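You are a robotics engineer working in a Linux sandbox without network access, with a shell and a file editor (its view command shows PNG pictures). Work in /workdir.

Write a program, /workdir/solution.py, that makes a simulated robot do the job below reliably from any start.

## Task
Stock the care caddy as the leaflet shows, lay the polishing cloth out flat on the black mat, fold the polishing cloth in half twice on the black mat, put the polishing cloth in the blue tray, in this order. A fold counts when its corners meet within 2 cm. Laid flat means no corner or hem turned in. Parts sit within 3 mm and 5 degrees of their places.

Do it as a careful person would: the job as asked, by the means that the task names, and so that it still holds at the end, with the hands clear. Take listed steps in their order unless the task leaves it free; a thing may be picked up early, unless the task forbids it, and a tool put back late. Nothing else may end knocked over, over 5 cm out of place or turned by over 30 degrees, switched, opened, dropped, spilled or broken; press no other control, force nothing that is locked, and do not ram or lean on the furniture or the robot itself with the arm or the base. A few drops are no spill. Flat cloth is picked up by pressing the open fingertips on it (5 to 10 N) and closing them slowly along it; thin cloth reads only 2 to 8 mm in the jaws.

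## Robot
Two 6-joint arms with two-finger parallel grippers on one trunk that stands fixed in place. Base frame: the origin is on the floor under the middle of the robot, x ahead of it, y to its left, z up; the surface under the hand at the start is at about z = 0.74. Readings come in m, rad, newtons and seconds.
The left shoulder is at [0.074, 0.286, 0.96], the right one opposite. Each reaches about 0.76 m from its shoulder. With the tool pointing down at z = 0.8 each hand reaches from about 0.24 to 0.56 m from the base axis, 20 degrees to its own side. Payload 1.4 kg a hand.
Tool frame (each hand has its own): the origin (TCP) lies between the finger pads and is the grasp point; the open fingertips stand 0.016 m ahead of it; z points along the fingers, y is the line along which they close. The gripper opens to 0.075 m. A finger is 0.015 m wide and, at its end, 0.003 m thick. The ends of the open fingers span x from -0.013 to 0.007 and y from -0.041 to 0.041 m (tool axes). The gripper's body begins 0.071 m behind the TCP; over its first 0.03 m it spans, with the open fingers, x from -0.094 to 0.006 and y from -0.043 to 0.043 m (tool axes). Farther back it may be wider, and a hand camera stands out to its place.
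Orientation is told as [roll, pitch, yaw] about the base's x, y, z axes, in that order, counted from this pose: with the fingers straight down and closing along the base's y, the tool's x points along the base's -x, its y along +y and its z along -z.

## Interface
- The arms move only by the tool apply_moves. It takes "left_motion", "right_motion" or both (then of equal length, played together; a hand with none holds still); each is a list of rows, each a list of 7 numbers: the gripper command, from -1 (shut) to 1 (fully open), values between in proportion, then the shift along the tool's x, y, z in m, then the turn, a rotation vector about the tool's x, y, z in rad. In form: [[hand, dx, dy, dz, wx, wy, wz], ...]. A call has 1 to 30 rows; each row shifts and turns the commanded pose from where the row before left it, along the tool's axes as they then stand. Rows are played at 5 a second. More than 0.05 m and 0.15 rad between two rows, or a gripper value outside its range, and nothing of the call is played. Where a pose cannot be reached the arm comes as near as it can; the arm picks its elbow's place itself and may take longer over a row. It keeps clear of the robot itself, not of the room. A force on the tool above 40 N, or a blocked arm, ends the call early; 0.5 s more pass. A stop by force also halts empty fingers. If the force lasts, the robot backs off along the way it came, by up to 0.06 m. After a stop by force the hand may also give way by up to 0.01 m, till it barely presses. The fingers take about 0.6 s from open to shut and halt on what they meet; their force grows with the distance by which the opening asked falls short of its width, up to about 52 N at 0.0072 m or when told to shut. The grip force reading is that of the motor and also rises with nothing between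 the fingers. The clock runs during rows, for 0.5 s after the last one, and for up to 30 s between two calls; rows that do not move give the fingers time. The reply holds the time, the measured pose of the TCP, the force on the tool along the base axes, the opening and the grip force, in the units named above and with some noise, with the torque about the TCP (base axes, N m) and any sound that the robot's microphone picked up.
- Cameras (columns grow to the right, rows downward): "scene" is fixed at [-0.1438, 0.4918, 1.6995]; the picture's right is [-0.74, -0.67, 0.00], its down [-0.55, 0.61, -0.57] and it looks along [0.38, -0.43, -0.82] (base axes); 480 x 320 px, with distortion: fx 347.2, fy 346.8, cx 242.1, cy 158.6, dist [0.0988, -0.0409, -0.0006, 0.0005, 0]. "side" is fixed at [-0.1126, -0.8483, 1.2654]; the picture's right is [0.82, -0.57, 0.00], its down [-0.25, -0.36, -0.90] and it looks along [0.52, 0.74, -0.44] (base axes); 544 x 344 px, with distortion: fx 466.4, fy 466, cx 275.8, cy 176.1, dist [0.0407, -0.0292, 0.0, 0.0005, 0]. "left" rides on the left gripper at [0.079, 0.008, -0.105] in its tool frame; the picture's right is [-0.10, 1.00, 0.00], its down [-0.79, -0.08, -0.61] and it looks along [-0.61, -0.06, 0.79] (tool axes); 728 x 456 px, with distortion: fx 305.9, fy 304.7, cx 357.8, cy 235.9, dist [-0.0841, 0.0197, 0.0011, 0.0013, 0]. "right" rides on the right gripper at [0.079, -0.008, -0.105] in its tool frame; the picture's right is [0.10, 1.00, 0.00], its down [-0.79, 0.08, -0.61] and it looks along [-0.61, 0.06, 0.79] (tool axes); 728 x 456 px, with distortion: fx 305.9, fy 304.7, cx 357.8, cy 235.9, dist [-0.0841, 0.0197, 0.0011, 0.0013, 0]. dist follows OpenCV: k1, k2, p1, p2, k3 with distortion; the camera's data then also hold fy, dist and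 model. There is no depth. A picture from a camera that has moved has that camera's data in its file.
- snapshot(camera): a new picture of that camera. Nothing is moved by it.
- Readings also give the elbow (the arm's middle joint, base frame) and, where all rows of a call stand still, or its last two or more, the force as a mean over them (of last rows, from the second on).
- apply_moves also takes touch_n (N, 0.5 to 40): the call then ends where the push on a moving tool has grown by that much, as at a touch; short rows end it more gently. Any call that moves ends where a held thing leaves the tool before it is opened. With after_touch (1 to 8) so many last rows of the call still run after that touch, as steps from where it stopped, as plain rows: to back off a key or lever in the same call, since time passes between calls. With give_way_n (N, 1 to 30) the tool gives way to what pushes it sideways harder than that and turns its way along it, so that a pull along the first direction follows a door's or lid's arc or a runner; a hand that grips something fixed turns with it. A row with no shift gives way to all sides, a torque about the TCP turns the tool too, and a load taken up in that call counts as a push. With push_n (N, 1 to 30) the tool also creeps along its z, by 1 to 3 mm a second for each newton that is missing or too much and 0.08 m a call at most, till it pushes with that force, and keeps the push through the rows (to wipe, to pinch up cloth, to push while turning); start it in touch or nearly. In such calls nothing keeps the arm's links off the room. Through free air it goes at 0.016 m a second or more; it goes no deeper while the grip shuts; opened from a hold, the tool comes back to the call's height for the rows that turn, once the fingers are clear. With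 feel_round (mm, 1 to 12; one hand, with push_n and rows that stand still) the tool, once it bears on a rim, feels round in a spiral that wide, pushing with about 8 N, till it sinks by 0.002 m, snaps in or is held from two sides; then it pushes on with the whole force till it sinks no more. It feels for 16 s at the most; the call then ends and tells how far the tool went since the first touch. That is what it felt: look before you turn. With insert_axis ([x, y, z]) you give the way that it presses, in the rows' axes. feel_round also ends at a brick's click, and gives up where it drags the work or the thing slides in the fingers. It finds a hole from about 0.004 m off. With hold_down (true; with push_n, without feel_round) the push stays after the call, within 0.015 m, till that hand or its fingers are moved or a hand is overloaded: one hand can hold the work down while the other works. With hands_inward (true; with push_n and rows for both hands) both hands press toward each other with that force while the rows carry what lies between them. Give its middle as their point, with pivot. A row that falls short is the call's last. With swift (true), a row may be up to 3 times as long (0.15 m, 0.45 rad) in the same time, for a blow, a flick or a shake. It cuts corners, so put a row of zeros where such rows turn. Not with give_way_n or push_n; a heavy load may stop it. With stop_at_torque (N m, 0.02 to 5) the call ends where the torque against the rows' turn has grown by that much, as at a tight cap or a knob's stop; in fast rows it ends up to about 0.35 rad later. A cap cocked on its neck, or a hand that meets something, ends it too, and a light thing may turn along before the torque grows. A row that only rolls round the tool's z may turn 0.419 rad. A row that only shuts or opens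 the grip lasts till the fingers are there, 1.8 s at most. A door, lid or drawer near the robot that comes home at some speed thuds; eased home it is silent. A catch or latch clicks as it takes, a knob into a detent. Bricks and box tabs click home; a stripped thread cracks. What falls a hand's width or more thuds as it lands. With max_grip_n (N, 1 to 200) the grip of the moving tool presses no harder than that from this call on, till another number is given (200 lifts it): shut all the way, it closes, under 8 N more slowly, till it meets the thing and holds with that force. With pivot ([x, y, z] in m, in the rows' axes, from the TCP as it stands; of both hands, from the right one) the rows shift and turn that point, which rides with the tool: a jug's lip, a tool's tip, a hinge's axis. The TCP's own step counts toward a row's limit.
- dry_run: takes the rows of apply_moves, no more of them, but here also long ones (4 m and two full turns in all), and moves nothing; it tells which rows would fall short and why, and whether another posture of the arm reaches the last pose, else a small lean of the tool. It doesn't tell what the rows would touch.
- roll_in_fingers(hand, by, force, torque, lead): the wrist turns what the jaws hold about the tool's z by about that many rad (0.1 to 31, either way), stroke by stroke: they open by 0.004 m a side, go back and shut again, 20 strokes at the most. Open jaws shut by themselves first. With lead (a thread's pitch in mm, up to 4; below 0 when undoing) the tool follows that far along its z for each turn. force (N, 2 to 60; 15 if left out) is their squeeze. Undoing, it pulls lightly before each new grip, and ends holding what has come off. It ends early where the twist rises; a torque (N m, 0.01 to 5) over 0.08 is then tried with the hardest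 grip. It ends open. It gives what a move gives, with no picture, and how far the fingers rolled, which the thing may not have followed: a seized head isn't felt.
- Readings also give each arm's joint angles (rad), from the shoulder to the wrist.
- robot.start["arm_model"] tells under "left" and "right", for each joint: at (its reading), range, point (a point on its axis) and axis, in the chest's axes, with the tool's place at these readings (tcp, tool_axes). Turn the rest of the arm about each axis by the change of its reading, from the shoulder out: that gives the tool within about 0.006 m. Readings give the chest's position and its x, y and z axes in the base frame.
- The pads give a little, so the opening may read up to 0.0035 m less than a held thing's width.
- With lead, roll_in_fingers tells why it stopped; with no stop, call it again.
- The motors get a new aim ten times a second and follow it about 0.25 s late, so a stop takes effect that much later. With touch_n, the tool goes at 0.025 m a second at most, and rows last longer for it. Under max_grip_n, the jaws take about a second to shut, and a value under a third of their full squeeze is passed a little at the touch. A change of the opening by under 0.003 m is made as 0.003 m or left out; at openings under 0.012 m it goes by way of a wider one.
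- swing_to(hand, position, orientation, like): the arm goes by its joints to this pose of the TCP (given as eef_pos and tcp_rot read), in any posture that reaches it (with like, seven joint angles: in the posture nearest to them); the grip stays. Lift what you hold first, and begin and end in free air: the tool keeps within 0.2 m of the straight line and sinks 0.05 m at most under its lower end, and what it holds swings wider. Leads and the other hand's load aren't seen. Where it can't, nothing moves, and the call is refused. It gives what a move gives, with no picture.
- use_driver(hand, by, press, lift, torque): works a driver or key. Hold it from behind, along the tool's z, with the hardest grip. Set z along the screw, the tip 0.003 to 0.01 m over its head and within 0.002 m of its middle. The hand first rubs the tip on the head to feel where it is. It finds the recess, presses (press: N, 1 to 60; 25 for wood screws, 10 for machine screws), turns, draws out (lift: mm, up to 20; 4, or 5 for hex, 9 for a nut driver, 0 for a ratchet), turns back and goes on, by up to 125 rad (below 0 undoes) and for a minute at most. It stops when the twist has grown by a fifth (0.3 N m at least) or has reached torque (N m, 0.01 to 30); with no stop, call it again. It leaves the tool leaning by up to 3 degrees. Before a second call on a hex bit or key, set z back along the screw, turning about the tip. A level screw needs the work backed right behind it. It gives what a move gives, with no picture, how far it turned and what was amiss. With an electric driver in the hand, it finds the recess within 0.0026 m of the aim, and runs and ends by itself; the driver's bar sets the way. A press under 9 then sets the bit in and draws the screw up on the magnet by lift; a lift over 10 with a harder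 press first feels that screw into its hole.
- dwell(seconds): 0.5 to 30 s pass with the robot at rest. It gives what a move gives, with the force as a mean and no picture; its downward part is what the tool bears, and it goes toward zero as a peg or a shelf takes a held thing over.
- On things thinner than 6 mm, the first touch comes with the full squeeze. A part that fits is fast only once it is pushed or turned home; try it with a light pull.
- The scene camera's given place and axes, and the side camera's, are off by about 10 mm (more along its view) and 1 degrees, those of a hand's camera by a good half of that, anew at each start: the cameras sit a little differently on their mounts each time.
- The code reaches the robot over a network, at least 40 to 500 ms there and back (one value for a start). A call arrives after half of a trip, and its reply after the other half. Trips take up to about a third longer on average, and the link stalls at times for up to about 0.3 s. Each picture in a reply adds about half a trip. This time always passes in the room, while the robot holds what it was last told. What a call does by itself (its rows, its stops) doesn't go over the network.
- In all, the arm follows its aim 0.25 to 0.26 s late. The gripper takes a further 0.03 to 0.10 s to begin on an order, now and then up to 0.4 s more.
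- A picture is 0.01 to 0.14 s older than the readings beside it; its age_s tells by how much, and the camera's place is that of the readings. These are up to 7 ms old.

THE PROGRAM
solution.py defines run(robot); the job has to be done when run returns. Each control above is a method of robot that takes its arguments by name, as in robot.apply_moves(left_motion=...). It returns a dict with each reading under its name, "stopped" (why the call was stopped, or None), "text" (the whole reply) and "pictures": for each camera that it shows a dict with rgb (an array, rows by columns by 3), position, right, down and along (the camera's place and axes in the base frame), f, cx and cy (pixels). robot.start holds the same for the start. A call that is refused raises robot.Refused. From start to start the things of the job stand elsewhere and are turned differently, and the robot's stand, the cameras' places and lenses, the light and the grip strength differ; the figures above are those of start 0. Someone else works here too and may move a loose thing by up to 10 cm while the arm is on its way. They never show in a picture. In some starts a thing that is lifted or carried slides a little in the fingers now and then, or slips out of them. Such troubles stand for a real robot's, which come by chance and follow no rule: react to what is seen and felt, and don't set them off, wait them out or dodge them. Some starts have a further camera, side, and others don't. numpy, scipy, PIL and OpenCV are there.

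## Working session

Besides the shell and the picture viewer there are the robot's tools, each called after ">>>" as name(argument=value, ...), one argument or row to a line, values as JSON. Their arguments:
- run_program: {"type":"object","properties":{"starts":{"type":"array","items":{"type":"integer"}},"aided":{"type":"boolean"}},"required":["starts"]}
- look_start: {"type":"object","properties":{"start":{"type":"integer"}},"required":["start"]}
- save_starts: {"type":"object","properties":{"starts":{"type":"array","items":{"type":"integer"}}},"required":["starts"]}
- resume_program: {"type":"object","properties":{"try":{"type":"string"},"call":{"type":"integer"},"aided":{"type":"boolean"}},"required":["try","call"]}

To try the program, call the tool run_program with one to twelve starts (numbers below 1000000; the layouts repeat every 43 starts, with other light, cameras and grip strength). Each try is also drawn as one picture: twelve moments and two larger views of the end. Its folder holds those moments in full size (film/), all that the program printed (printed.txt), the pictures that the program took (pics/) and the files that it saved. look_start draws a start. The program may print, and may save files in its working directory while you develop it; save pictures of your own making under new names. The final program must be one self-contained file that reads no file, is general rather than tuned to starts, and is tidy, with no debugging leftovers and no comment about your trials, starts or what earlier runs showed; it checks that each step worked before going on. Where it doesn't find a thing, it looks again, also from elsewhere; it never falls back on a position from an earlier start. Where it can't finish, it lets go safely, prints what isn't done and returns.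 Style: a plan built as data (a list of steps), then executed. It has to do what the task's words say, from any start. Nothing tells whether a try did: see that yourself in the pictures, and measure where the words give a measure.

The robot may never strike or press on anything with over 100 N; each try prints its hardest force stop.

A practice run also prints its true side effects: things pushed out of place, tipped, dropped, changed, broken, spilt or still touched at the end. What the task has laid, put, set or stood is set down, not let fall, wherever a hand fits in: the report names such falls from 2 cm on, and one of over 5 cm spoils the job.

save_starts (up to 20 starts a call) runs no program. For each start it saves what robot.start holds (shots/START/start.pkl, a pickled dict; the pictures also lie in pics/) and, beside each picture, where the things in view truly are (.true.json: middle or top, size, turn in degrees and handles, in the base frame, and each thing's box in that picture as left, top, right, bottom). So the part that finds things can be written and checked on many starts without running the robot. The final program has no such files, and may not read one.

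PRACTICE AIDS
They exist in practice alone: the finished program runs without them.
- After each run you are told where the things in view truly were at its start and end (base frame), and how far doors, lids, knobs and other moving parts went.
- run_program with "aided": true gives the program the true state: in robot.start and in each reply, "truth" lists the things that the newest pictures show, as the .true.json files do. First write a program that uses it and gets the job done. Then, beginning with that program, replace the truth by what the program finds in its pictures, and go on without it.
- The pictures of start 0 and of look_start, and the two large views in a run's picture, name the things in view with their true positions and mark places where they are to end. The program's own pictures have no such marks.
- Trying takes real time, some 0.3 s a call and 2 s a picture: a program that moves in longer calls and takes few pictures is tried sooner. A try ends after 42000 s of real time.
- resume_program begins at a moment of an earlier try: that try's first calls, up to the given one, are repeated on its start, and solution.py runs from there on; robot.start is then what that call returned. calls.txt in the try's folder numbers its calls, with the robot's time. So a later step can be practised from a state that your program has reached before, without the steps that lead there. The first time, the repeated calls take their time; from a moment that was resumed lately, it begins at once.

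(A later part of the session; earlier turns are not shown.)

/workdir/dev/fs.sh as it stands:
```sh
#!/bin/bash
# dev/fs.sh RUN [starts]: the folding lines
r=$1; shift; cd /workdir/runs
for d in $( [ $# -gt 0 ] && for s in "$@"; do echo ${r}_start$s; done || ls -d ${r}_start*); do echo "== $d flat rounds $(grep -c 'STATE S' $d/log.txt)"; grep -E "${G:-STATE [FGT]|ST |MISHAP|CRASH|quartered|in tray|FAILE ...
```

>>> run_program(
  starts=[217,219,241,248,256,235,254,5,3,19,7,4],
  aided=true,
)

```text
start 217: the program ran to its end; ended at 1020 s after 797 calls; force stops 0; side effects: none; picture: runs/168_start217/film.png
truly, at the start (base frame, m): floor oil bottle middle [0.287, -0.136, 0.79], turned -171.0 degrees; beeswax jar middle [0.266, -0.22, 0.76], turned -117.0 degrees; felt buffer middle [0.222, -0.304, 0.764], turned -170.0 degrees; light stain pot middle [0.348, -0.331, 0.763], turned 10.0 degrees; dark stain pot middle [0.208, -0.112, 0.763], turned 158.0 degrees; polishing cloth middle [0.549, 0.512, 0.766], its own corners [[0.508, 0.484, 0.741], [0.568, 0.399, 0.741], [0.495, 0.47, 0.759], [0.601, 0.571, 0.741]], 20% lying open; black mat top [0.353, 0.13, 0.744], turned -90.0 degrees; tray top [0.284, 0.484, 0.744], turned -99.0 degrees; care caddy middle [0.423, -0.195, 0.753], turned -90.0 degrees; blue tray middle [0.284, 0.484, 0.75], turned -99.0 degrees; leaflet middle [0.664, -0.119, 0.873], turned -91.0 degrees
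truly, at the end (base frame, m): floor oil bottle middle [0.45, -0.149, 0.802], turned 175.0 degrees; beeswax jar middle [0.449, -0.228, 0.772], turned -113.0 degrees; felt buffer middle [0.387, -0.141, 0.776], turned -67.0 degrees; light stain pot middle [0.385, -0.203, 0.775], turned -28.0 degrees; polishing cloth middle [0.433, 0.126, 0.746], its own corners [[0.295, -0.016, 0.755], [0.546, 0.011, 0.744], [0.574, 0.271, 0.743], [0.288, 0.262, 0.752]], 97% lying open; black mat top [0.353, 0.13, 0.744], turned -90.0 degrees; tray top [0.284, 0.484, 0.744], turned -99.0 degrees; blue tray middle [0.284, 0.484, 0.75], turned -99.0 degrees; care caddy middle [0.423, -0.195, 0.753], turned -90.0 degrees; leaflet middle [0.664, -0.119, 0.873], turned -91.0 degrees
lay the polishing cloth out flat on the black mat: the hands cannot get at the cloth there
lay the polishing cloth out flat on the black mat: the cloth is not where it was seen
lay the polishing cloth out flat on the black mat: the hands cannot get at the cloth there
lay the polishing cloth out flat on the black mat: the cloth is not where it was seen

start 219: the program ran to its end; ended at 1069 s after 746 calls; force stops 0; side effects: none; picture: runs/168_start219/film.png
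truly, at the start (base frame, m): floor oil bottle middle [0.307, -0.371, 0.79], turned -9.0 degrees; beeswax jar middle [0.217, -0.405, 0.76], turned -30.0 degrees; felt buffer middle [0.242, -0.295, 0.764], turned 134.0 degrees; light stain pot middle [0.311, -0.217, 0.763], turned -86.0 degrees; dark stain pot middle [0.202, -0.18, 0.763], turned -34.0 degrees; polishing cloth middle [0.54, 0.347, 0.757], its own corners [[0.495, 0.348, 0.741], [0.536, 0.25, 0.741], [0.476, 0.334, 0.753], [0.635, 0.452, 0.742]], 24% lying open; black mat top [0.353, 0.03, 0.744], turned -90.0 degrees; tray top [0.282, 0.381, 0.744], turned -91.0 degrees; blue tray middle [0.282, 0.381, 0.75], turned -91.0 degrees; care caddy middle [0.423, -0.295, 0.753], turned -90.0 degrees
truly, at the end (base frame, m): floor oil bottle middle [0.486, -0.245, 0.802], turned -153.0 degrees; beeswax jar middle [0.483, -0.327, 0.772], turned -80.0 degrees; felt buffer middle [0.42, -0.237, 0.776], turned -159.0 degrees; light stain pot middle [0.417, -0.298, 0.775], turned -149.0 degrees; dark stain pot middle [0.416, -0.349, 0.775], turned -123.0 degrees; polishing cloth middle [0.386, 0.025, 0.747], its own corners [[0.25, 0.101, 0.749], [0.511, 0.099, 0.751], [0.525, -0.106, 0.75], [0.242, -0.104, 0.745]], 80% lying open; black mat top [0.353, 0.03, 0.744], turned -90.0 degrees; tray top [0.282, 0.381, 0.744], turned -91.0 degrees; blue tray middle [0.282, 0.381, 0.75], turned -91.0 degrees; care caddy middle [0.456, -0.29, 0.753], turned -91.0 degrees
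lay the polishing cloth out flat on the black mat: the cloth did not come up in the fingers
lay the polishing cloth out flat on the black mat: the cloth did not come up in the fingers

start 241: the program ran to its end; ended at 831 s after 632 calls; force stops 0; side effects: none; picture: runs/168_start241/film.png
truly, at the start (base frame, m): floor oil bottle middle [0.409, -0.253, 0.79], turned 106.0 degrees; beeswax jar middle [0.311, -0.474, 0.76], turned 161.0 degrees; felt buffer middle [0.358, -0.329, 0.764], turned -81.0 degrees; light stain pot middle [0.292, -0.22, 0.763], turned 81.0 degrees; dark stain pot middle [0.296, -0.278, 0.763], turned 59.0 degrees; polishing cloth middle [0.561, 0.4, 0.76], its own corners [[0.517, 0.393, 0.741], [0.567, 0.305, 0.741], [0.547, 0.323, 0.784], [0.602, 0.533, 0.741]], 23% lying open; black mat top [0.453, 0.03, 0.744], turned -90.0 degrees; tray top [0.381, 0.387, 0.744], turned -82.0 degrees; yellow lead middle [0.331, -0.61, 0.743]; yellow plug middle [0.43, -0.58, 0.747], turned -90.0 degrees; yellow plug middle [0.43, -0.64, 0.747], turned -90.0 degrees; blue tray middle [0.381, 0.387, 0.75], turned -82.0 degrees; gypsum cube middle [0.523, -0.648, 0.775], turned -90.0 degrees; red plug middle [0.43, -0.724, 0.747], turned -90.0 degrees; care caddy middle [0.523, -0.295, 0.753], turned -90.0 degrees; cement cube middle [0.523, -0.726, 0.775], turned -90.0 degrees
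truly, at the end (base frame, m): floor oil bottle middle [0.552, -0.249, 0.802], turned 105.0 degrees; beeswax jar middle [0.547, -0.331, 0.772], turned 178.0 degrees; felt buffer middle [0.486, -0.241, 0.776], turned -83.0 degrees; light stain pot middle [0.484, -0.303, 0.775], turned -13.0 degrees; dark stain pot middle [0.485, -0.357, 0.775], turned 46.0 degrees; polishing cloth middle [0.357, 0.038, 0.752], its own corners [[0.326, -0.136, 0.752], [0.352, 0.1, 0.746], [0.286, 0.164, 0.745], [0.49, 0.017, 0.745]], 42% lying open; black mat top [0.453, 0.03, 0.744], turned -90.0 degrees; tray top [0.381, 0.387, 0.744], turned -82.0 degrees; blue tray middle [0.381, 0.387, 0.75], turned -82.0 degrees; care caddy middle [0.523, -0.295, 0.753], turned -90.0 degrees

start 248: the program ran to its end; ended at 708 s after 485 calls; force stops 0; side effects: none; picture: runs/168_start248/film.png
truly, at the start (base frame, m): floor oil bottle middle [0.376, -0.426, 0.79], turned -166.0 degrees; beeswax jar middle [0.276, -0.441, 0.76], turned 175.0 degrees; felt buffer middle [0.195, -0.436, 0.764], turned -21.0 degrees; light stain pot middle [0.315, -0.267, 0.763], turned 128.0 degrees; dark stain pot middle [0.219, -0.336, 0.763], turned 97.0 degrees; polishing cloth middle [0.537, 0.375, 0.76], its own corners [[0.484, 0.345, 0.741], [0.537, 0.248, 0.741], [0.473, 0.335, 0.766], [0.591, 0.465, 0.741]], 22% lying open; black mat top [0.353, 0.03, 0.744], turned -90.0 degrees; tray top [0.315, 0.39, 0.744], turned -88.0 degrees; care caddy middle [0.423, -0.295, 0.753], turned -90.0 degrees; leaflet middle [0.662, -0.139, 0.873], turned -91.0 degrees; blue tray middle [0.315, 0.39, 0.75], turned -88.0 degrees
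truly, at the end (base frame, m): floor oil bottle middle [0.376, -0.426, 0.79], turned -166.0 degrees; beeswax jar middle [0.276, -0.441, 0.76], turned 175.0 degrees; felt buffer middle [0.195, -0.436, 0.764], turned -21.0 degrees; light stain pot middle [0.315, -0.267, 0.763], turned 128.0 degrees; dark stain pot middle [0.219, -0.336, 0.763], turned 97.0 degrees; polishing cloth middle [0.352, -0.037, 0.754], its own corners [[0.376, 0.041, 0.747], [0.395, 0.032, 0.756], [0.386, 0.051, 0.762], [0.355, 0.054, 0.75]], 27% lying open; black mat top [0.353, 0.03, 0.744], turned -90.0 degrees; tray top [0.315, 0.39, 0.744], turned -88.0 degrees; care caddy middle [0.423, -0.295, 0.753], turned -90.0 degrees; blue tray middle [0.315, 0.39, 0.75], turned -88.0 degrees; leaflet middle [0.662, -0.139, 0.873], turned -91.0 degrees
fold the polishing cloth in half again: the cloth is not where it was seen

start 256: the program ran to its end; ended at 697 s after 413 calls; force stops 0; side effects: none; picture: runs/168_start256/film.png
truly, at the start (base frame, m): floor oil bottle middle [0.419, -0.391, 0.79], turned -77.0 degrees; beeswax jar middle [0.362, -0.301, 0.76], turned 154.0 degrees; felt buffer middle [0.352, -0.401, 0.764], turned 90.0 degrees; light stain pot middle [0.374, -0.487, 0.763], turned 121.0 degrees; dark stain pot middle [0.442, -0.28, 0.763], turned 119.0 degrees; polishing cloth middle [0.672, 0.341, 0.765], its own corners [[0.628, 0.325, 0.741], [0.681, 0.271, 0.741], [0.612, 0.31, 0.772], [0.658, 0.422, 0.741]], 19% lying open; black mat top [0.503, -0.02, 0.744], turned -90.0 degrees; tray top [0.443, 0.323, 0.744], turned -97.0 degrees; care caddy middle [0.573, -0.345, 0.753], turned -90.0 degrees; blue tray middle [0.443, 0.323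, 0.75], turned -97.0 degrees
truly, at the end (base frame, m): floor oil bottle middle [0.419, -0.391, 0.79], turned -77.0 degrees; beeswax jar middle [0.362, -0.301, 0.76], turned 154.0 degrees; felt buffer middle [0.352, -0.401, 0.764], turned 90.0 degrees; light stain pot middle [0.374, -0.487, 0.763], turned 121.0 degrees; dark stain pot middle [0.442, -0.28, 0.763], turned 119.0 degrees; polishing cloth middle [0.47, -0.005, 0.747], its own corners [[0.341, 0.142, 0.756], [0.603, 0.131, 0.745], [0.603, -0.147, 0.759], [0.333, -0.132, 0.747]], 92% lying open; black mat top [0.503, -0.02, 0.744], turned -90.0 degrees; tray top [0.443, 0.323, 0.744], turned -97.0 degrees; blue tray middle [0.443, 0.323, 0.75], turned -97.0 degrees; care caddy middle [0.573, -0.345, 0.753], turned -90.0 degrees; leaflet middle [0.81, -0.229, 0.873], turned -92.0 degrees
fold the polishing cloth in half again: the cloth is not where it was seen
lay the polishing cloth out flat on the black mat: the cloth did not come up in the fingers

start 235: the program ran to its end; ended at 762 s after 497 calls; force stops 0; side effects: none; picture: runs/168_start235/film.png
truly, at the start (base frame, m): floor oil bottle middle [0.342, -0.546, 0.79], turned -21.0 degrees; beeswax jar middle [0.315, -0.387, 0.76], turned -94.0 degrees; felt buffer middle [0.259, -0.478, 0.764], turned -70.0 degrees; light stain pot middle [0.242, -0.353, 0.763], turned 80.0 degrees; dark stain pot middle [0.343, -0.314, 0.763], turned -43.0 degrees; polishing cloth middle [0.554, 0.246, 0.761], its own corners [[0.517, 0.223, 0.741], [0.58, 0.161, 0.741], [0.504, 0.189, 0.799], [0.602, 0.368, 0.741]], 20% lying open; black mat top [0.403, -0.07, 0.744], turned -90.0 degrees; tray top [0.324, 0.281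, 0.744], turned -92.0 degrees; care caddy middle [0.473, -0.395, 0.753], turned -90.0 degrees; blue tray middle [0.324, 0.281, 0.75], turned -92.0 degrees; leaflet middle [0.728, -0.207, 0.873], turned -93.0 degrees
truly, at the end (base frame, m): floor oil bottle middle [0.342, -0.546, 0.79], turned -21.0 degrees; beeswax jar middle [0.315, -0.387, 0.76], turned -94.0 degrees; felt buffer middle [0.259, -0.478, 0.764], turned -70.0 degrees; light stain pot middle [0.242, -0.353, 0.763], turned 80.0 degrees; dark stain pot middle [0.343, -0.314, 0.763], turned -43.0 degrees; polishing cloth middle [0.422, -0.048, 0.746], its own corners [[0.285, 0.097, 0.748], [0.297, -0.162, 0.766], [0.558, -0.193, 0.754], [0.57, 0.09, 0.749]], 98% lying open; black mat top [0.403, -0.07, 0.744], turned -90.0 degrees; tray top [0.324, 0.281, 0.744], turned -92.0 degrees; blue tray middle [0.324, 0.281, 0.75], turned -92.0 degrees; care caddy middle [0.473, -0.395, 0.753], turned -90.0 degrees
lay the polishing cloth out flat on the black mat: the cloth is not where it was seen

start 254: the program ran to its end; ended at 787 s after 435 calls; force stops 0; side effects: none; picture: runs/168_start254/film.png
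truly, at the start (base frame, m): floor oil bottle middle [0.31, -0.357, 0.79], turned -116.0 degrees; beeswax jar middle [0.271, -0.452, 0.76], turned 0.0 degrees; felt buffer middle [0.269, -0.538, 0.764], turned -71.0 degrees; light stain pot middle [0.233, -0.345, 0.763], turned -82.0 degrees; dark stain pot middle [0.196, -0.554, 0.763], turned -172.0 degrees; polishing cloth middle [0.481, 0.186, 0.759], its own corners [[0.44, 0.174, 0.741], [0.476, 0.076, 0.741], [0.429, 0.132, 0.775], [0.557, 0.26, 0.741]], 22% lying open; black mat top [0.353, -0.12, 0.744], turned -90.0 degrees; tray top [0.291, 0.248, 0.744], turned -89.0 degrees; care caddy middle [0.423, -0.445, 0.753], turned -90.0 degrees; blue tray middle [0.291, 0.248, 0.75], turned -89.0 degrees; leaflet middle [0.682, -0.247, 0.873], turned -87.0 degrees; yellow plug middle [0.33, -0.73, 0.747], turned -90.0 degrees
truly, at the end (base frame, m): floor oil bottle middle [0.31, -0.357, 0.79], turned -116.0 degrees; beeswax jar middle [0.271, -0.452, 0.76], turned 0.0 degrees; felt buffer middle [0.269, -0.538, 0.764], turned -71.0 degrees; light stain pot middle [0.233, -0.345, 0.763], turned -82.0 degrees; dark stain pot middle [0.196, -0.554, 0.763], turned -172.0 degrees; polishing cloth middle [0.412, -0.12, 0.746], its own corners [[0.259, 0.006, 0.746], [0.525, 0.012, 0.756], [0.558, -0.245, 0.741], [0.3, -0.252, 0.745]], 97% lying open; black mat top [0.353, -0.12, 0.744], turned -90.0 degrees; tray top [0.291, 0.248, 0.744], turned -89.0 degrees; blue tray middle [0.291, 0.248, 0.75], turned -89.0 degrees; care caddy middle [0.423, -0.445, 0.753], turned -90.0 degrees
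lay the polishing cloth out flat on the black mat: the cloth is not where it was seen
lay the polishing cloth out flat on the black mat: the cloth is not where it was seen

start 5: the program ran to its end; ended at 711 s after 362 calls; force stops 1, the hardest at 40 N; side effects: none; picture: runs/168_start5/film.png
truly, at the start (base frame, m): floor oil bottle middle [0.219, -0.456, 0.79], turned -174.0 degrees; beeswax jar middle [0.288, -0.432, 0.76], turned 9.0 degrees; felt buffer middle [0.3, -0.551, 0.764], turned -9.0 degrees; light stain pot middle [0.24, -0.352, 0.763], turned -49.0 degrees; dark stain pot middle [0.279, -0.297, 0.763], turned -172.0 degrees; polishing cloth middle [0.47, 0.301, 0.76], its own corners [[0.431, 0.285, 0.741], [0.487, 0.192, 0.741], [0.421, 0.252, 0.747], [0.538, 0.385, 0.743]], 22% lying open; black mat top [0.353, -0.07, 0.744], turned -90.0 degrees; tray top [0.283, 0.285, 0.744], turned -92.0 degrees; care caddy middle [0.423, -0.395, 0.753], turned -90.0 degrees; blue tray middle [0.283, 0.285, 0.75], turned -92.0 degrees; leaflet middle [0.679, -0.193, 0.873], turned -100.0 degrees
truly, at the end (base frame, m): floor oil bottle middle [0.219, -0.456, 0.79], turned -174.0 degrees; beeswax jar middle [0.288, -0.432, 0.76], turned 9.0 degrees; felt buffer middle [0.3, -0.551, 0.764], turned -9.0 degrees; light stain pot middle [0.24, -0.352, 0.763], turned -49.0 degrees; dark stain pot middle [0.28, -0.278, 0.757], turned 169.0 degrees; polishing cloth middle [0.429, -0.057, 0.749], its own corners [[0.553, -0.126, 0.758], [0.52, 0.064, 0.745], [0.3, 0.076, 0.757], [0.317, -0.202, 0.751]], 77% lying open; black mat top [0.353, -0.07, 0.744], turned -90.0 degrees; tray top [0.283, 0.285, 0.744], turned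 -92.0 degrees; blue tray middle [0.283, 0.285, 0.75], turned -92.0 degrees; care caddy middle [0.423, -0.395, 0.753], turned -90.0 degrees

start 3: the program ran to its end; ended at 689 s after 331 calls; force stops 0; side effects: none; picture: runs/168_start3/film.png
truly, at the start (base frame, m): floor oil bottle middle [0.404, -0.382, 0.79], turned 58.0 degrees; beeswax jar middle [0.401, -0.254, 0.76], turned -99.0 degrees; felt buffer middle [0.393, -0.475, 0.764], turned -170.0 degrees; light stain pot middle [0.322, -0.268, 0.763], turned 163.0 degrees; dark stain pot middle [0.312, -0.328, 0.763], turned -30.0 degrees; polishing cloth middle [0.616, 0.365, 0.762], its own corners [[0.574, 0.357, 0.741], [0.579, 0.265, 0.741], [0.554, 0.365, 0.775], [0.708, 0.442, 0.741]], 21% lying open; black mat top [0.453, 0.03, 0.744], turned -90.0 degrees; tray top [0.393, 0.389, 0.744], turned -86.0 degrees; care caddy middle [0.523, -0.295, 0.753], turned -90.0 degrees; blue tray middle [0.393, 0.389, 0.75], turned -86.0 degrees; yellow plug middle [0.43, -0.58, 0.747], turned -90.0 degrees
truly, at the end (base frame, m): floor oil bottle middle [0.404, -0.382, 0.79], turned 58.0 degrees; beeswax jar middle [0.325, -0.197, 0.76], turned -98.0 degrees; felt buffer middle [0.393, -0.475, 0.764], turned -170.0 degrees; light stain pot middle [0.322, -0.268, 0.763], turned 163.0 degrees; dark stain pot middle [0.312, -0.328, 0.763], turned -30.0 degrees; polishing cloth middle [0.393, 0.104, 0.753], its own corners [[0.415, 0.102, 0.746], [0.435, 0.052, 0.745], [0.434, 0.049, 0.75], [0.411, 0.081, 0.75]], 23% lying open; black mat top [0.453, 0.03, 0.744], turned -90.0 degrees; tray top [0.393, 0.389, 0.744], turned -86.0 degrees; blue tray middle [0.393, 0.389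, 0.75], turned -86.0 degrees; care caddy middle [0.523, -0.295, 0.753], turned -90.0 degrees; leaflet middle [0.767, -0.142, 0.873], turned -103.0 degrees

start 19: the program ran to its end; ended at 848 s after 586 calls; force stops 0; side effects: none; picture: runs/168_start19/film.png
truly, at the start (base frame, m): floor oil bottle middle [0.464, -0.472, 0.79], turned 162.0 degrees; beeswax jar middle [0.391, -0.268, 0.76], turned -98.0 degrees; felt buffer middle [0.429, -0.359, 0.764], turned 169.0 degrees; light stain pot middle [0.34, -0.362, 0.763], turned 16.0 degrees; dark stain pot middle [0.362, -0.462, 0.763], turned 46.0 degrees; polishing cloth middle [0.645, 0.309, 0.76], its own corners [[0.613, 0.287, 0.741], [0.688, 0.234, 0.741], [0.597, 0.26, 0.754], [0.688, 0.392, 0.744]], 19% lying open; black mat top [0.503, -0.02, 0.744], turned -90.0 degrees; tray top [0.441, 0.325, 0.744], turned -80.0 degrees; yellow lead middle [0.381, -0.66, 0.743]; yellow plug middle [0.48, -0.63, 0.747], turned -90.0 degrees; blue tray middle [0.441, 0.325, 0.75], turned -80.0 degrees; yellow plug middle [0.48, -0.69, 0.747], turned -90.0 degrees; care caddy middle [0.573, -0.345, 0.753], turned -90.0 degrees
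truly, at the end (base frame, m): floor oil bottle middle [0.464, -0.472, 0.79], turned 162.0 degrees; beeswax jar middle [0.391, -0.268, 0.76], turned -98.0 degrees; felt buffer middle [0.429, -0.359, 0.764], turned 169.0 degrees; light stain pot middle [0.34, -0.362, 0.763], turned 16.0 degrees; dark stain pot middle [0.362, -0.462, 0.763], turned 46.0 degrees; polishing cloth middle [0.436, 0.057, 0.751], its own corners [[0.465, -0.033, 0.75], [0.473, -0.015, 0.746], [0.524, -0.002, 0.748], [0.513, -0.004, 0.747]], 28% lying open; black mat top [0.503, -0.02, 0.744], turned -90.0 degrees; tray top [0.441, 0.325, 0.744], turned -80.0 degrees; care caddy middle [0.573, -0.345, 0.753], turned -90.0 degrees; leaflet middle [0.838, -0.171, 0.873], turned -83.0 degrees; blue tray middle [0.441, 0.325, 0.75], turned -80.0 degrees
lay the polishing cloth out flat on the black mat: the cloth did not come up in the fingers
fold the polishing cloth in half again: the cloth is not where it was seen

start 7: the program ran to its end; ended at 893 s after 580 calls; force stops 0; side effects: none; picture: runs/168_start7/film.png
truly, at the start (base frame, m): floor oil bottle middle [0.312, -0.274, 0.79], turned 96.0 degrees; beeswax jar middle [0.243, -0.261, 0.76], turned 76.0 degrees; felt buffer middle [0.285, -0.419, 0.764], turned 162.0 degrees; light stain pot middle [0.233, -0.331, 0.763], turned -6.0 degrees; dark stain pot middle [0.362, -0.435, 0.763], turned -20.0 degrees; polishing cloth middle [0.54, 0.428, 0.76], its own corners [[0.504, 0.431, 0.741], [0.512, 0.325, 0.741], [0.478, 0.382, 0.77], [0.638, 0.52, 0.746]], 21% lying open; black mat top [0.353, 0.03, 0.744], turned -90.0 degrees; tray top [0.271, 0.348, 0.744], turned -91.0 degrees; care caddy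 middle [0.423, -0.295, 0.753], turned -90.0 degrees; blue tray middle [0.271, 0.348, 0.75], turned -91.0 degrees; leaflet middle [0.722, -0.19, 0.873], turned -90.0 degrees; yellow plug middle [0.33, -0.58, 0.747], turned -90.0 degrees
truly, at the end (base frame, m): floor oil bottle middle [0.312, -0.274, 0.79], turned 96.0 degrees; beeswax jar middle [0.243, -0.261, 0.76], turned 76.0 degrees; felt buffer middle [0.285, -0.419, 0.764], turned 162.0 degrees; light stain pot middle [0.233, -0.331, 0.763], turned -6.0 degrees; dark stain pot middle [0.362, -0.435, 0.763], turned -20.0 degrees; polishing cloth middle [0.391, 0.042, 0.749], its own corners [[0.463, -0.02, 0.745], [0.458, 0.003, 0.747], [0.45, -0.036, 0.749], [0.45, -0.033, 0.745]], 27% lying open; black mat top [0.353, 0.03, 0.744], turned -90.0 degrees; tray top [0.271, 0.348, 0.744], turned -91.0 degrees; care caddy middle [0.423, -0.295, 0.753], turned -90.0 degrees; leaflet middle [0.722, -0.19, 0.873], turned -90.0 degrees; blue tray middle [0.271, 0.348, 0.75], turned -91.0 degrees
fold the polishing cloth in half again: the cloth's hems did not come up evenly in the fingers
lay the polishing cloth out flat on the black mat: the cloth did not come up in the fingers

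start 4: the program ran to its end; ended at 750 s after 464 calls; force stops 1, the hardest at 40 N; side effects: none; picture: runs/168_start4/film.png
truly, at the start (base frame, m): floor oil bottle middle [0.307, -0.371, 0.79], turned -9.0 degrees; beeswax jar middle [0.217, -0.405, 0.76], turned -30.0 degrees; felt buffer middle [0.242, -0.295, 0.764], turned 134.0 degrees; light stain pot middle [0.311, -0.217, 0.763], turned -86.0 degrees; dark stain pot middle [0.202, -0.18, 0.763], turned -34.0 degrees; polishing cloth middle [0.54, 0.347, 0.757], its own corners [[0.495, 0.348, 0.741], [0.536, 0.25, 0.741], [0.476, 0.334, 0.753], [0.635, 0.452, 0.742]], 24% lying open; black mat top [0.353, 0.03, 0.744], turned -90.0 degrees; tray top [0.282, 0.381, 0.744], turned -91.0 degrees; care caddy middle [0.423, -0.295, 0.753], turned -90.0 degrees; blue tray middle [0.282, 0.381, 0.75], turned -91.0 degrees; leaflet middle [0.706, -0.135, 0.873], turned -89.0 degrees
truly, at the end (base frame, m): floor oil bottle middle [0.307, -0.371, 0.79], turned -9.0 degrees; beeswax jar middle [0.217, -0.405, 0.76], turned -30.0 degrees; felt buffer middle [0.242, -0.295, 0.764], turned 134.0 degrees; light stain pot middle [0.311, -0.217, 0.763], turned -86.0 degrees; dark stain pot middle [0.202, -0.18, 0.763], turned -34.0 degrees; polishing cloth middle [0.502, 0.034, 0.754], its own corners [[0.512, -0.021, 0.745], [0.486, 0.164, 0.745], [0.421, 0.172, 0.748], [0.521, -0.027, 0.745]], 32% lying open; black mat top [0.353, 0.03, 0.744], turned -90.0 degrees; tray top [0.282, 0.381, 0.744], turned -91.0 degrees; blue tray middle [0.282, 0.381, 0.75], turned -91.0 degrees; care caddy middle [0.423, -0.295, 0.753], turned -90.0 degrees
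```

```bash
cd /workdir; G="STATE [FGT]|TRY|HEM|MISHAP|CRASH|FALL|STOPPED|LATE|END|RESULT" N=215 dev/fs.sh 168
```

```text
== 168_start19 flat rounds 17
[98] HEM l W 50 F 7.3 w 2.3 in [23,16] tails [-105,128] slid [4,-1] tilt 1
[98] HEM r W 50 F 6.6 w 2.1 in [5,21] tails [-132,119] slid [6,0] tilt -0
[106] F4 open 0.52 a0433 fill 0.905 dent 15 yaw 4 box [156,306] mat 1 MEET {10:23,32:39} z [2,4,1,11] xy [[57,154],[69,134],[61,-153],[88,-126]]
[115] FALL BACK
[179] MISHAP the cloth did not come up in the fingers 
[341] HEM l W 50 F 4.0 w 2.1 in [11,19] tails [-123,132] slid [2,-2] tilt 1
[341] HEM r W 50 F 11.0 w 2.2 in [24,16] tails [-109,132] slid [1,0] tilt -2
[349] F14 open 0.5 a0414 fill 0.969 dent 5 yaw 0 box [147,291] mat 1 MEET {10:8,32:6} z [1,5,7,3] xy [[75,147],[75,140],[80,-141],[75,-140]]
[370] TRY 1 l lean 13 W 52 in 14 F 9 tilt -2,-23 slid [7,-7] | w 3.4 came [[27,17],[27,20]] ok | spans [288,282] off [3,-4] tails [[-111,133],[-112,123]]
[381] TRY 2 l lean 18 W 52 in 13 F 8 tilt -4,-21 slid [8,-4] | w 3.3 came [[22,16],[23,33]] BAD | spans [284,273] off [6,-7] tails [[-110,136],[-111,106]]
[394] TRY 3 l lean 14 W 52 in 10 F 6 tilt 0,-1 slid [3,-2] | w 3.4 came [[26,21],[28,27]] ok | spans [261,234] off [10,-16] tails [[-90,124],[-90,89]]
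[409] TRY 4 l lean 15 W 52 in 15 F 8 tilt -4,-9 slid [6,-3] | w 3.6 came [[28,27],[33,30]] ok | spans [244,210] off [10,-18] tails [[-79,110],[-75,72]]
[414] MISHAP the cloth is not where it was seen 
[419] G15 open 0.41 a0336 fill 0.720 dent 94 yaw 1 box [179,261] mat 1 MEET {10:38,32:5} z [1,8,8,4] xy [[88,94],[93,56],[93,-84],[89,-84]]
[428] FALL BACK
[531] HEM l W 50 F 10.9 w 9.6 in [21,20] tails [-112,130] slid [1,0] tilt 1
[531] HEM r W 50 F 7.0 w 6.5 in [18,14] tails [-114,135] slid [3,0] tilt -0
[539] F20 open 0.52 a0421 fill 0.979 dent 3 yaw 1 box [147,293] mat 1 MEET {10:9,32:8} z [1,5,6,1] xy [[65,148],[71,142],[80,-142],[73,-140]]
[559] TRY 1 l lean 11 W 52 in 12 F 8 tilt -1,-34 slid [10,-8] | w 3.3 came [[25,19],[28,21]] ok | spans [287,284] off [7,-4] tails [[-110,133],[-110,125]]
[582] G21 open 0.28 a0217 fill 0.798 dent 41 yaw 3 box [169,161] mat 1 at [[-29,-20,6],[-21,-1,2],[30,12,4],[19,10,3]] MAX 67 xy 67
[586] FALL BACK
[586] LATE
[586] END
== 168_start217 flat rounds 28
[49] RESULT floor oil bottle True [-1,1] [0.752, 0.852] 0
[76] RESULT beeswax jar True [-1,1] [0.752, 0.792] 0
[104] RESULT felt buffer True [0,0] [0.752, 0.8] 0
[133] RESULT light stain pot True [2,0] [0.752, 0.799] 0
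[170] RESULT dark stain pot True [1,-1] [0.752, 0.799] 0
[398] MISHAP the hands cannot get at the cloth there 
[427] MISHAP the cloth is not where it was seen 
[609] MISHAP the hands cannot get at the cloth there 
[637] MISHAP the cloth is not where it was seen 
[797] LATE
[797] END
== 168_start219 flat rounds 18
[32] RESULT floor oil bottle False [-191,-106] [0.737, 0.781] 90
[130] RESULT floor oil bottle True [2,0] [0.752, 0.852] 0
[150] RESULT beeswax jar False [-187,-63] [0.74, 0.78] 0
[203] RESULT beeswax jar True [1,-3] [0.752, 0.792] 0
[229] RESULT felt buffer True [0,-1] [0.752, 0.8] 0
[259] RESULT light stain pot True [1,0] [0.752, 0.799] 0
[331] RESULT dark stain pot True [0,1] [0.752, 0.799] 0
[455] MISHAP the cloth did not come up in the fingers 
[717] MISHAP the cloth did not come up in the fingers 
[746] LATE
[746] END
== 168_start235 flat rounds 17
[203] MISHAP the cloth is not where it was seen 
[251] HEM l W 50 F 10.2 w 2.2 in [37,19] tails [-104,127] slid [3,-1] tilt 1
[251] HEM r W 50 F 4.8 w 2.2 in [13,16] tails [-131,121] slid [2,1] tilt -1
[259] F10 open 0.5 a0422 fill 0.979 dent 2 yaw 0 box [145,297] mat 1 MEET {10:7,32:11} z [4,1,3,1] xy [[65,-149],[65,-142],[61,145],[70,139]]
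[278] TRY 1 r lean 0 W 60 in 16 F 11 tilt 4,8 slid [0,-1] | w 3.6 came [[32,41],[28,20]] BAD | spans [288,287] off [-5,6] tails [[-116,99],[-113,126]]
[290] TRY 2 r lean 0 W 44 in 10 F 10 tilt 3,13 slid [-1,1] | w 1.8 came [[15,15],[4,6]] BAD | spans [263,284] off [-13,14] tails [[-129,104],[-136,138]]
[301] TRY 3 r lean 5 W 52 in 20 F 10 tilt -0,3 slid [2,1] | w 3.6 came [[16,31],[22,18]] BAD | spans [252,283] off [-19,8] tails [[-124,81],[-125,118]]
[312] TRY 4 r lean 5 W 52 in 10 F 10 tilt -0,-1 slid [2,0] | w 3.6 came [[26,24],[23,16]] ok | spans [250,280] off [-19,15] tails [[-115,85],[-118,123]]
[334] G11 open 0.3 a0237 fill 0.832 dent 18 yaw 11 box [173,164] mat 1 at [[13,1,4],[-21,-18,5],[-23,-17,1],[31,34,5]] MAX 74 xy 74
[338] FALL BACK
[497] LATE
[497] END
== 168_start241 flat rounds 14
[56] RESULT floor oil bottle True [1,1] [0.752, 0.852] 0
[124] RESULT beeswax jar True [-3,-2] [0.752, 0.792] 0
[151] RESULT felt buffer True [-1,0] [0.752, 0.8] 0
[181] RESULT light stain pot True [1,0] [0.752, 0.799] 0
[206] RESULT dark stain pot True [2,-2] [0.752, 0.799] 0
[333] HEM l W 50 F 10.7 w 2.3 in [25,9] tails [-122,131] slid [0,0] tilt -0
[333] HEM r W 50 F 8.4 w 2.3 in [26,12] tails [-114,130] slid [0,-1] tilt -4
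[341] F5 open 0.56 a0456 fill 0.982 dent 2 yaw -0 box [159,292] mat 1 MEET {21:32,30:31} z [1,1,1,3] xy [[41,144],[43,-141],[75,-142],[72,144]]
[350] FALL BACK
[388] HEM l W 50 F 10.3 w 8.4 in [36,15] tails [-102,117] slid [3,0] tilt -1
[388] HEM r W 50 F 7.2 w 2.3 in [25,24] tails [-122,112] slid [4,2] tilt 1
[397] F7 open 0.41 a0327 fill 0.790 dent 116 yaw -48 box [145,286] mat 0 MEET {21:89,30:23} z [1,1,1,1] xy [[29,127],[-76,-70],[-46,-154],[29,104]]
[406] FALL BACK
[572] HEM l W 50 F 5.0 w 2.7 in [25,20] tails [-122,117] slid [2,-1] tilt -1
[572] HEM r W 50 F 7.7 w 2.3 in [20,34] tails [-123,101] slid [5,2] tilt -4
[580] F14 open 0.51 a0418 fill 0.935 dent 3 yaw 1 box [147,304] mat 1 MEET {21:22,30:24} z [6,1,1,6] xy [[47,155],[72,-130],[58,-148],[65,138]]
[589] FALL BACK
[632] LATE
[632] END
== 168_start248 flat rounds 10
[126] HEM l W 38 F 10.3 w 2.4 in [13,17] tails [-141,111] slid [3,-1] tilt -1
[126] HEM r W 38 F 8.7 w 2.2 in [20,16] tails [-129,121] slid [1,0] tilt 1
[134] F5 open 0.51 a0430 fill 0.967 dent 2 yaw 0 box [150,297] mat 1 MEET {21:9,30:12} z [1,1,9,8] xy [[49,159],[68,-127],[67,-132],[56,151]]
[160] TRY 1 l lean 13 W 52 in 2 F 13 tilt 0,-1 slid [3,-1] | w 0.0 came [[-1,-1],[-2,-2]] BAD | spans [274,271] off [3,-8] tails [[-102,174],[-109,166]]
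[164] MISHAP the cloth is not where it was seen 
[167] G6 open 0.5 a0418 fill 0.949 dent 4 yaw 0 box [150,294] mat 1 MEET {21:7,30:11} z [1,1,7,7] xy [[53,156],[70,-124],[70,-129],[59,148]]
[186] TRY 1 l lean 1 W 60 in 22 F 14 tilt -16,-48 slid [3,-5] | w 4.3 came [[28,14],[31,37]] BAD | spans [281,278] off [3,-7] tails [[-95,144],[-97,113]]
[199] TRY 2 l lean 4 W 44 in 24 F 10 tilt -10,-15 slid [0,0] | w 7.9 came [[15,18],[15,23]] ok | spans [281,254] off [12,-15] tails [[-110,138],[-111,105]]
[212] TRY 3 l lean 4 W 44 in 12 F 6 tilt 2,-4 slid [2,-1] | w 5.8 came [[17,18],[16,24]] ok | spans [281,254] off [13,-16] tails [[-105,142],[-108,106]]
[223] TRY 4 l lean 5 W 52 in 15 F 9 tilt 3,-2 slid [1,-1] | w 4.3 came [[19,19],[17,25]] ok | spans [282,255] off [12,-16] tails [[-105,139],[-110,103]]
[244] G7 open 0.26 a0210 fill 0.914 dent 5 yaw -0 box [145,158] mat 1 at [[-4,-10,2],[-2,-8,4],[2,-6,10],[4,25,1]] MAX 36 xy 36
[248] FALL BACK
[379] HEM l W 38 F 9.5 w 2.2 in [17,14] tails [-143,106] slid [4,-1] tilt -0
[379] HEM r W 38 F 9.8 w 2.2 in [17,14] tails [-120,121] slid [1,1] tilt 2
[387] F12 open 0.51 a0428 fill 0.983 dent 2 yaw 1 box [148,293] mat 1 MEET {21:19,30:6} z [1,5,9,4] xy [[51,156],[57,-116],[69,-131],[54,151]]
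[406] TRY 1 l lean 5 W 60 in 10 F 7 tilt 2,-7 slid [2,-2] | w 8.5 came [[26,29],[28,30]] ok | spans [272,282] off [8,-10] tails [[-87,130],[-100,124]]
[421] TRY 2 l lean 10 W 44 in 11 F 11 tilt 1,-20 slid [4,-4] | w 1.9 came [[19,12],[21,19]] BAD | spans [264,273] off [9,-11] tails [[-87,146],[-100,133]]
[432] TRY 3 l lean 7 W 60 in 22 F 7 tilt 0,-10 slid [1,-1] | w 4.3 came [[33,33],[36,35]] ok | spans [249,255] off [9,-13] tails [[-69,114],[-82,102]]
[443] TRY 4 l lean 9 W 52 in 15 F 10 tilt 2,-7 slid [2,-2] | w 5.3 came [[26,24],[27,28]] ok | spans [237,244] off [10,-13] tails [[-66,121],[-83,107]]
[464] G13 open 0.26 a0214 fill 0.924 dent 4 yaw -2 box [156,148] mat 1 at [[-7,-14,1],[-3,15,6],[8,-6,15],[1,4,2]] MAX 30 xy 29
[468] FALL BACK
[485] LATE
[485] END
== 168_start254 flat rounds 15
[144] HEM l W 38 F 10.7 w 2.0 in [13,25] tails [-116,113] slid [1,-1] tilt -4
[144] HEM r W 38 F 10.2 w 2.0 in [16,11] tails [-115,135] slid [0,0] tilt 3
[153] F6 open 0.52 a0432 fill 0.921 dent 10 yaw -2 box [155,302] mat 1 MEET {21:29,30:26} z [8,1,3,4] xy [[73,-150],[64,122],[52,149],[68,-124]]
[162] FALL BACK
[386] MISHAP the cloth is not where it was seen 
[432] MISHAP the cloth is not where it was seen 
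[435] LATE
[435] END
== 168_start256 flat rounds 13
[136] HEM l W 38 F 11.5 w 2.0 in [22,15] tails [-125,124] slid [0,0] tilt -2
[136] HEM r W 38 F 6.0 w 2.0 in [16,17] tails [-125,127] slid [2,1] tilt 5
[144] F5 open 0.5 a0421 fill 0.947 dent 3 yaw 1 box [147,303] mat 1 MEET {21:14,30:7} z [8,10,1,1] xy [[73,-142],[68,140],[59,146],[75,-142]]
[164] TRY 1 l lean 12 W 52 in 23 F 12 tilt -1,-19 slid [8,-5] | w 2.9 came [[14,24],[14,49]] BAD | spans [287,281] off [4,-3] tails [[-125,124],[-125,93]]
[175] TRY 2 l lean 14 W 44 in 20 F 9 tilt -6,-11 slid [3,-1] | w 2.9 came [[22,22],[23,16]] ok | spans [280,256] off [10,-12] tails [[-111,126],[-110,107]]
[186] TRY 3 l lean 20 W 44 in 11 F 5 tilt -13,-15 slid [2,-1] | w 5.8 came [[14,16],[21,19]] ok | spans [274,267] off [7,-10] tails [[-116,128],[-116,111]]
[197] TRY 4 l lean 25 W 52 in 12 F 6 tilt -18,-32 slid [6,-5] | w 2.3 came [[21,16],[21,23]] BAD | spans [282,259] off [18,-4] tails [[-117,128],[-109,106]]
[208] TRY 5 l lean 25 W 52 in 14 F 8 tilt -11,-24 slid [5,-5] | w 3.2 came [[27,20],[30,23]] ok | spans [280,259] off [19,-6] tails [[-108,127],[-100,106]]
[213] MISHAP the cloth is not where it was seen 
[218] G6 open 0.45 a0365 fill 0.780 dent 84 yaw 4 box [163,287] mat 1 MEET {21:27,30:16} z [6,2,1,1] xy [[98,-94],[78,99],[61,120],[87,-105]]
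[227] FALL BACK
[384] MISHAP the cloth did not come up in the fingers 
[413] LATE
[413] END
== 168_start3 flat rounds 12
[129] HEM l W 50 F 9.4 w 2.2 in [39,17] tails [-122,107] slid [2,0] tilt -0
[129] HEM r W 50 F 8.7 w 2.2 in [18,15] tails [-136,116] slid [3,-1] tilt -0
[137] F5 open 0.52 a0422 fill 0.975 dent 1 yaw 1 box [146,297] mat 1 MEET {10:9,32:15} z [1,1,1,1] xy [[63,-140],[65,-131],[41,154],[53,144]]
[156] TRY 1 l lean 4 W 60 in 12 F 5 tilt -0,1 slid [1,-1] | w 8.6 came [[23,28],[19,23]] ok | spans [284,285] off [-5,10] tails [[-117,117],[-111,132]]
[167] TRY 2 l lean 4 W 44 in 23 F 14 tilt -3,-12 slid [1,-2] | w 6.7 came [[16,21],[16,20]] ok | spans [280,285] off [-7,8] tails [[-123,120],[-118,132]]
[178] TRY 3 l lean 6 W 44 in 11 F 4 tilt -2,-5 slid [2,-1] | w 5.4 came [[15,20],[13,16]] ok | spans [269,272] off [-6,8] tails [[-116,118],[-112,131]]
[189] TRY 4 l lean 8 W 52 in 16 F 10 tilt 1,-9 slid [2,1] | w 3.5 came [[17,29],[17,24]] ok | spans [276,283] off [-7,9] tails [[-120,110],[-115,127]]
[210] G6 open 0.27 a0213 fill 0.898 dent 12 yaw -12 box [151,157] mat 1 at [[-3,-3,3],[-11,-8,2],[-5,-7,1],[19,18,5]] MAX 39 xy 39
[214] FALL BACK
[331] LATE
[331] END
== 168_start4 flat rounds 16
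[265] HEM l W 38 F 12.4 w 2.3 in [18,16] tails [-132,116] slid [2,-1] tilt 1
[265] HEM r W 38 F 7.1 w 2.0 in [19,14] tails [-130,121] slid [2,1] tilt 4
[273] F11 open 0.51 a0429 fill 0.979 dent 2 yaw 0 box [149,294] mat 1 MEET {21:9,30:10} z [3,3,11,13] xy [[66,-143],[65,143],[60,142],[65,-142]]
[292] TRY 1 l lean 4 W 60 in 17 F 12 tilt -2,-13 slid [2,-2] | w 7.6 came [[34,31],[36,32]] ok | spans [286,283] off [-3,1] tails [[-106,115],[-102,113]]
[304] TRY 2 l lean 2 W 60 in 20 F 12 tilt -1,-11 slid [0,-3] | w 3.3 came [[29,29],[33,29]] ok | spans [270,266] off [-3,1] tails [[-105,107],[-98,106]]
[315] TRY 3 l lean 5 W 52 in 13 F 11 tilt -5,-20 slid [1,-3] | w 8.6 came [[24,14],[23,23]] ok | spans [280,276] off [-2,1] tails [[-111,131],[-109,121]]
[326] TRY 4 l lean 5 W 52 in 15 F 10 tilt -1,-15 slid [2,-4] | w 3.3 came [[24,14],[23,31]] BAD | spans [278,268] off [2,-4] tails [[-108,132],[-108,106]]
[337] TRY 5 l lean 7 W 52 in 12 F 9 tilt -1,-13 slid [2,-2] | w 4.3 came [[25,14],[25,20]] ok | spans [278,251] off [10,-14] tails [[-107,132],[-108,98]]
[358] G12 open 0.28 a0219 fill 0.870 dent 15 yaw -5 box [159,158] mat 1 at [[13,-8,1],[-45,8,1],[19,4,1],[13,-3,15]] MAX 64 xy 64
[362] FALL BACK
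[464] LATE
[464] END
== 168_start5 flat rounds 11
[163] HEM l W 50 F 8.3 w 2.1 in [20,19] tails [-130,116] slid [2,0] tilt -2
[163] HEM r W 50 F 6.4 w 8.5 in [22,18] tails [-132,111] slid [1,0] tilt -1
[171] F6 open 0.51 a0419 fill 0.971 dent 2 yaw -2 box [146,296] mat 1 MEET {10:6,32:9} z [2,1,1,8] xy [[64,139],[64,133],[44,-151],[46,-145]]
[190] TRY 1 r lean 12 W 60 in 21 F 7 tilt 1,9 slid [3,1] | w 3.4 came [[26,19],[35,37]] BAD | spans [285,285] off [1,6] tails [[-127,112],[-112,102]]
[201] TRY 2 r lean 0 W 52 in 15 F 10 tilt 2,14 slid [1,1] | w 7.3 came [[18,20],[20,17]] ok | spans [282,268] off [6,6] tails [[-130,114],[-114,116]]
[212] TRY 3 r lean 4 W 60 in 10 F 6 tilt 3,1 slid [1,0] | w 2.7 came [[20,21],[22,33]] BAD | spans [282,271] off [5,8] tails [[-131,110],[-115,100]]
[223] TRY 4 r lean 4 W 52 in 13 F 8 tilt 3,10 slid [3,2] | w 3.2 came [[18,17],[20,16]] ok | spans [282,264] off [6,6] tails [[-131,116],[-114,114]]
[244] G7 open 0.28 a0225 fill 0.930 dent 8 yaw 3 box [159,152] mat 1 at [[-1,5,3],[-8,-7,1],[-1,-9,2],[11,11,9]] MAX 27 xy 26
[248] FALL BACK
[362] LATE
[362] END
== 168_start7 flat rounds 15
[187] HEM l W 50 F 9.8 w 2.3 in [20,17] tails [-122,126] slid [0,1] tilt 1
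[187] HEM r W 50 F 6.0 w 2.3 in [16,15] tails [-128,123] slid [4,1] tilt 3
[195] F7 open 0.53 a0427 fill 0.985 dent 2 yaw -0 box [148,293] mat 1 MEET {21:2,30:7} z [3,3,3,9] xy [[75,136],[70,-145],[68,-147],[70,135]]
[215] TRY 1 l lean 12 W 60 in 13 F 14 tilt 0,-21 slid [8,-6] | w 3.7 came [[30,31],[31,32]] ok | spans [281,282] off [-4,-2] tails [[-109,111],[-110,109]]
[226] TRY 2 l lean 4 W 52 in 24 F 13 tilt -2,-14 slid [2,-2] | w 8.5 came [[22,18],[22,16]] ok | spans [264,260] off [-2,-1] tails [[-112,112],[-111,111]]
[237] TRY 3 l lean 14 W 44 in 8 F 5 tilt -6,-14 slid [4,-2] | w 2.3 came [[22,15],[25,17]] BAD | spans [260,258] off [-2,-1] tails [[-99,124],[-96,120]]
[248] TRY 4 l lean 9 W 52 in 12 F 7 tilt -2,-17 slid [5,-4] | w 2.8 came [[25,6],[24,8]] BAD | spans [255,249] off [-1,-1] tails [[-98,126],[-97,120]]
[259] TRY 5 l lean 12 W 52 in 15 F 8 tilt -6,-15 slid [5,-3] | w 8.5 came [[20,10],[17,14]] BAD | spans [265,259] off [-1,-2] tails [[-102,133],[-104,124]]
[271] TRY 6 l lean 15 W 52 in 16 F 9 tilt 3,-12 slid [5,-4] | w 3.2 came [[27,12],[28,12]] BAD | spans [251,249] off [-2,-4] tails [[-88,124],[-90,119]]
[282] TRY 7 l lean 15 W 52 in 11 F 6 tilt -6,-15 slid [6,-2] | w 3.0 came [[35,17],[36,18]] BAD | spans [260,258] off [-2,-3] tails [[-84,124],[-85,119]]
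[284] MISHAP the cloth's hems did not come up evenly in the fingers 
[287] G8 open 0.48 a0410 fill 0.894 dent 10 yaw 8 box [158,290] mat 0 MEET {21:4,30:6} z [3,1,3,8] xy [[59,133],[95,-117],[93,-120],[57,129]]
[296] FALL BACK
[398] MISHAP the cloth did not come up in the fingers 
[518] HEM l W 50 F 8.9 w 2.3 in [18,15] tails [-123,129] slid [2,1] tilt 1
[518] HEM r W 50 F 12.8 w 2.3 in [38,17] tails [-108,100] slid [1,-1] tilt -1
[526] F17 open 0.51 a0422 fill 0.966 dent 2 yaw -3 box [148,295] mat 1 MEET {21:27,30:5} z [5,3,5,2] xy [[78,137],[59,-127],[59,-154],[79,133]]
[545] TRY 1 l lean 5 W 52 in 14 F 9 tilt -2,-11 slid [2,-3] | w 2.1 came [[23,20],[22,19]] BAD | spans [265,288] off [1,-15] tails [[-98,123],[-126,120]]
[556] TRY 2 l lean 4 W 52 in 16 F 12 tilt -3,-22 slid [1,-3] | w 3.9 came [[22,14],[18,15]] ok | spans [254,277] off [3,-16] tails [[-95,122],[-127,117]]
[576] G18 open 0.27 a0219 fill 0.912 dent 4 yaw 0 box [154,156] mat 1 at [[8,1,1],[3,24,3],[-5,-14,5],[-5,-12,1]] MAX 40 xy 40
[580] FALL BACK
[580] LATE
[580] END
```

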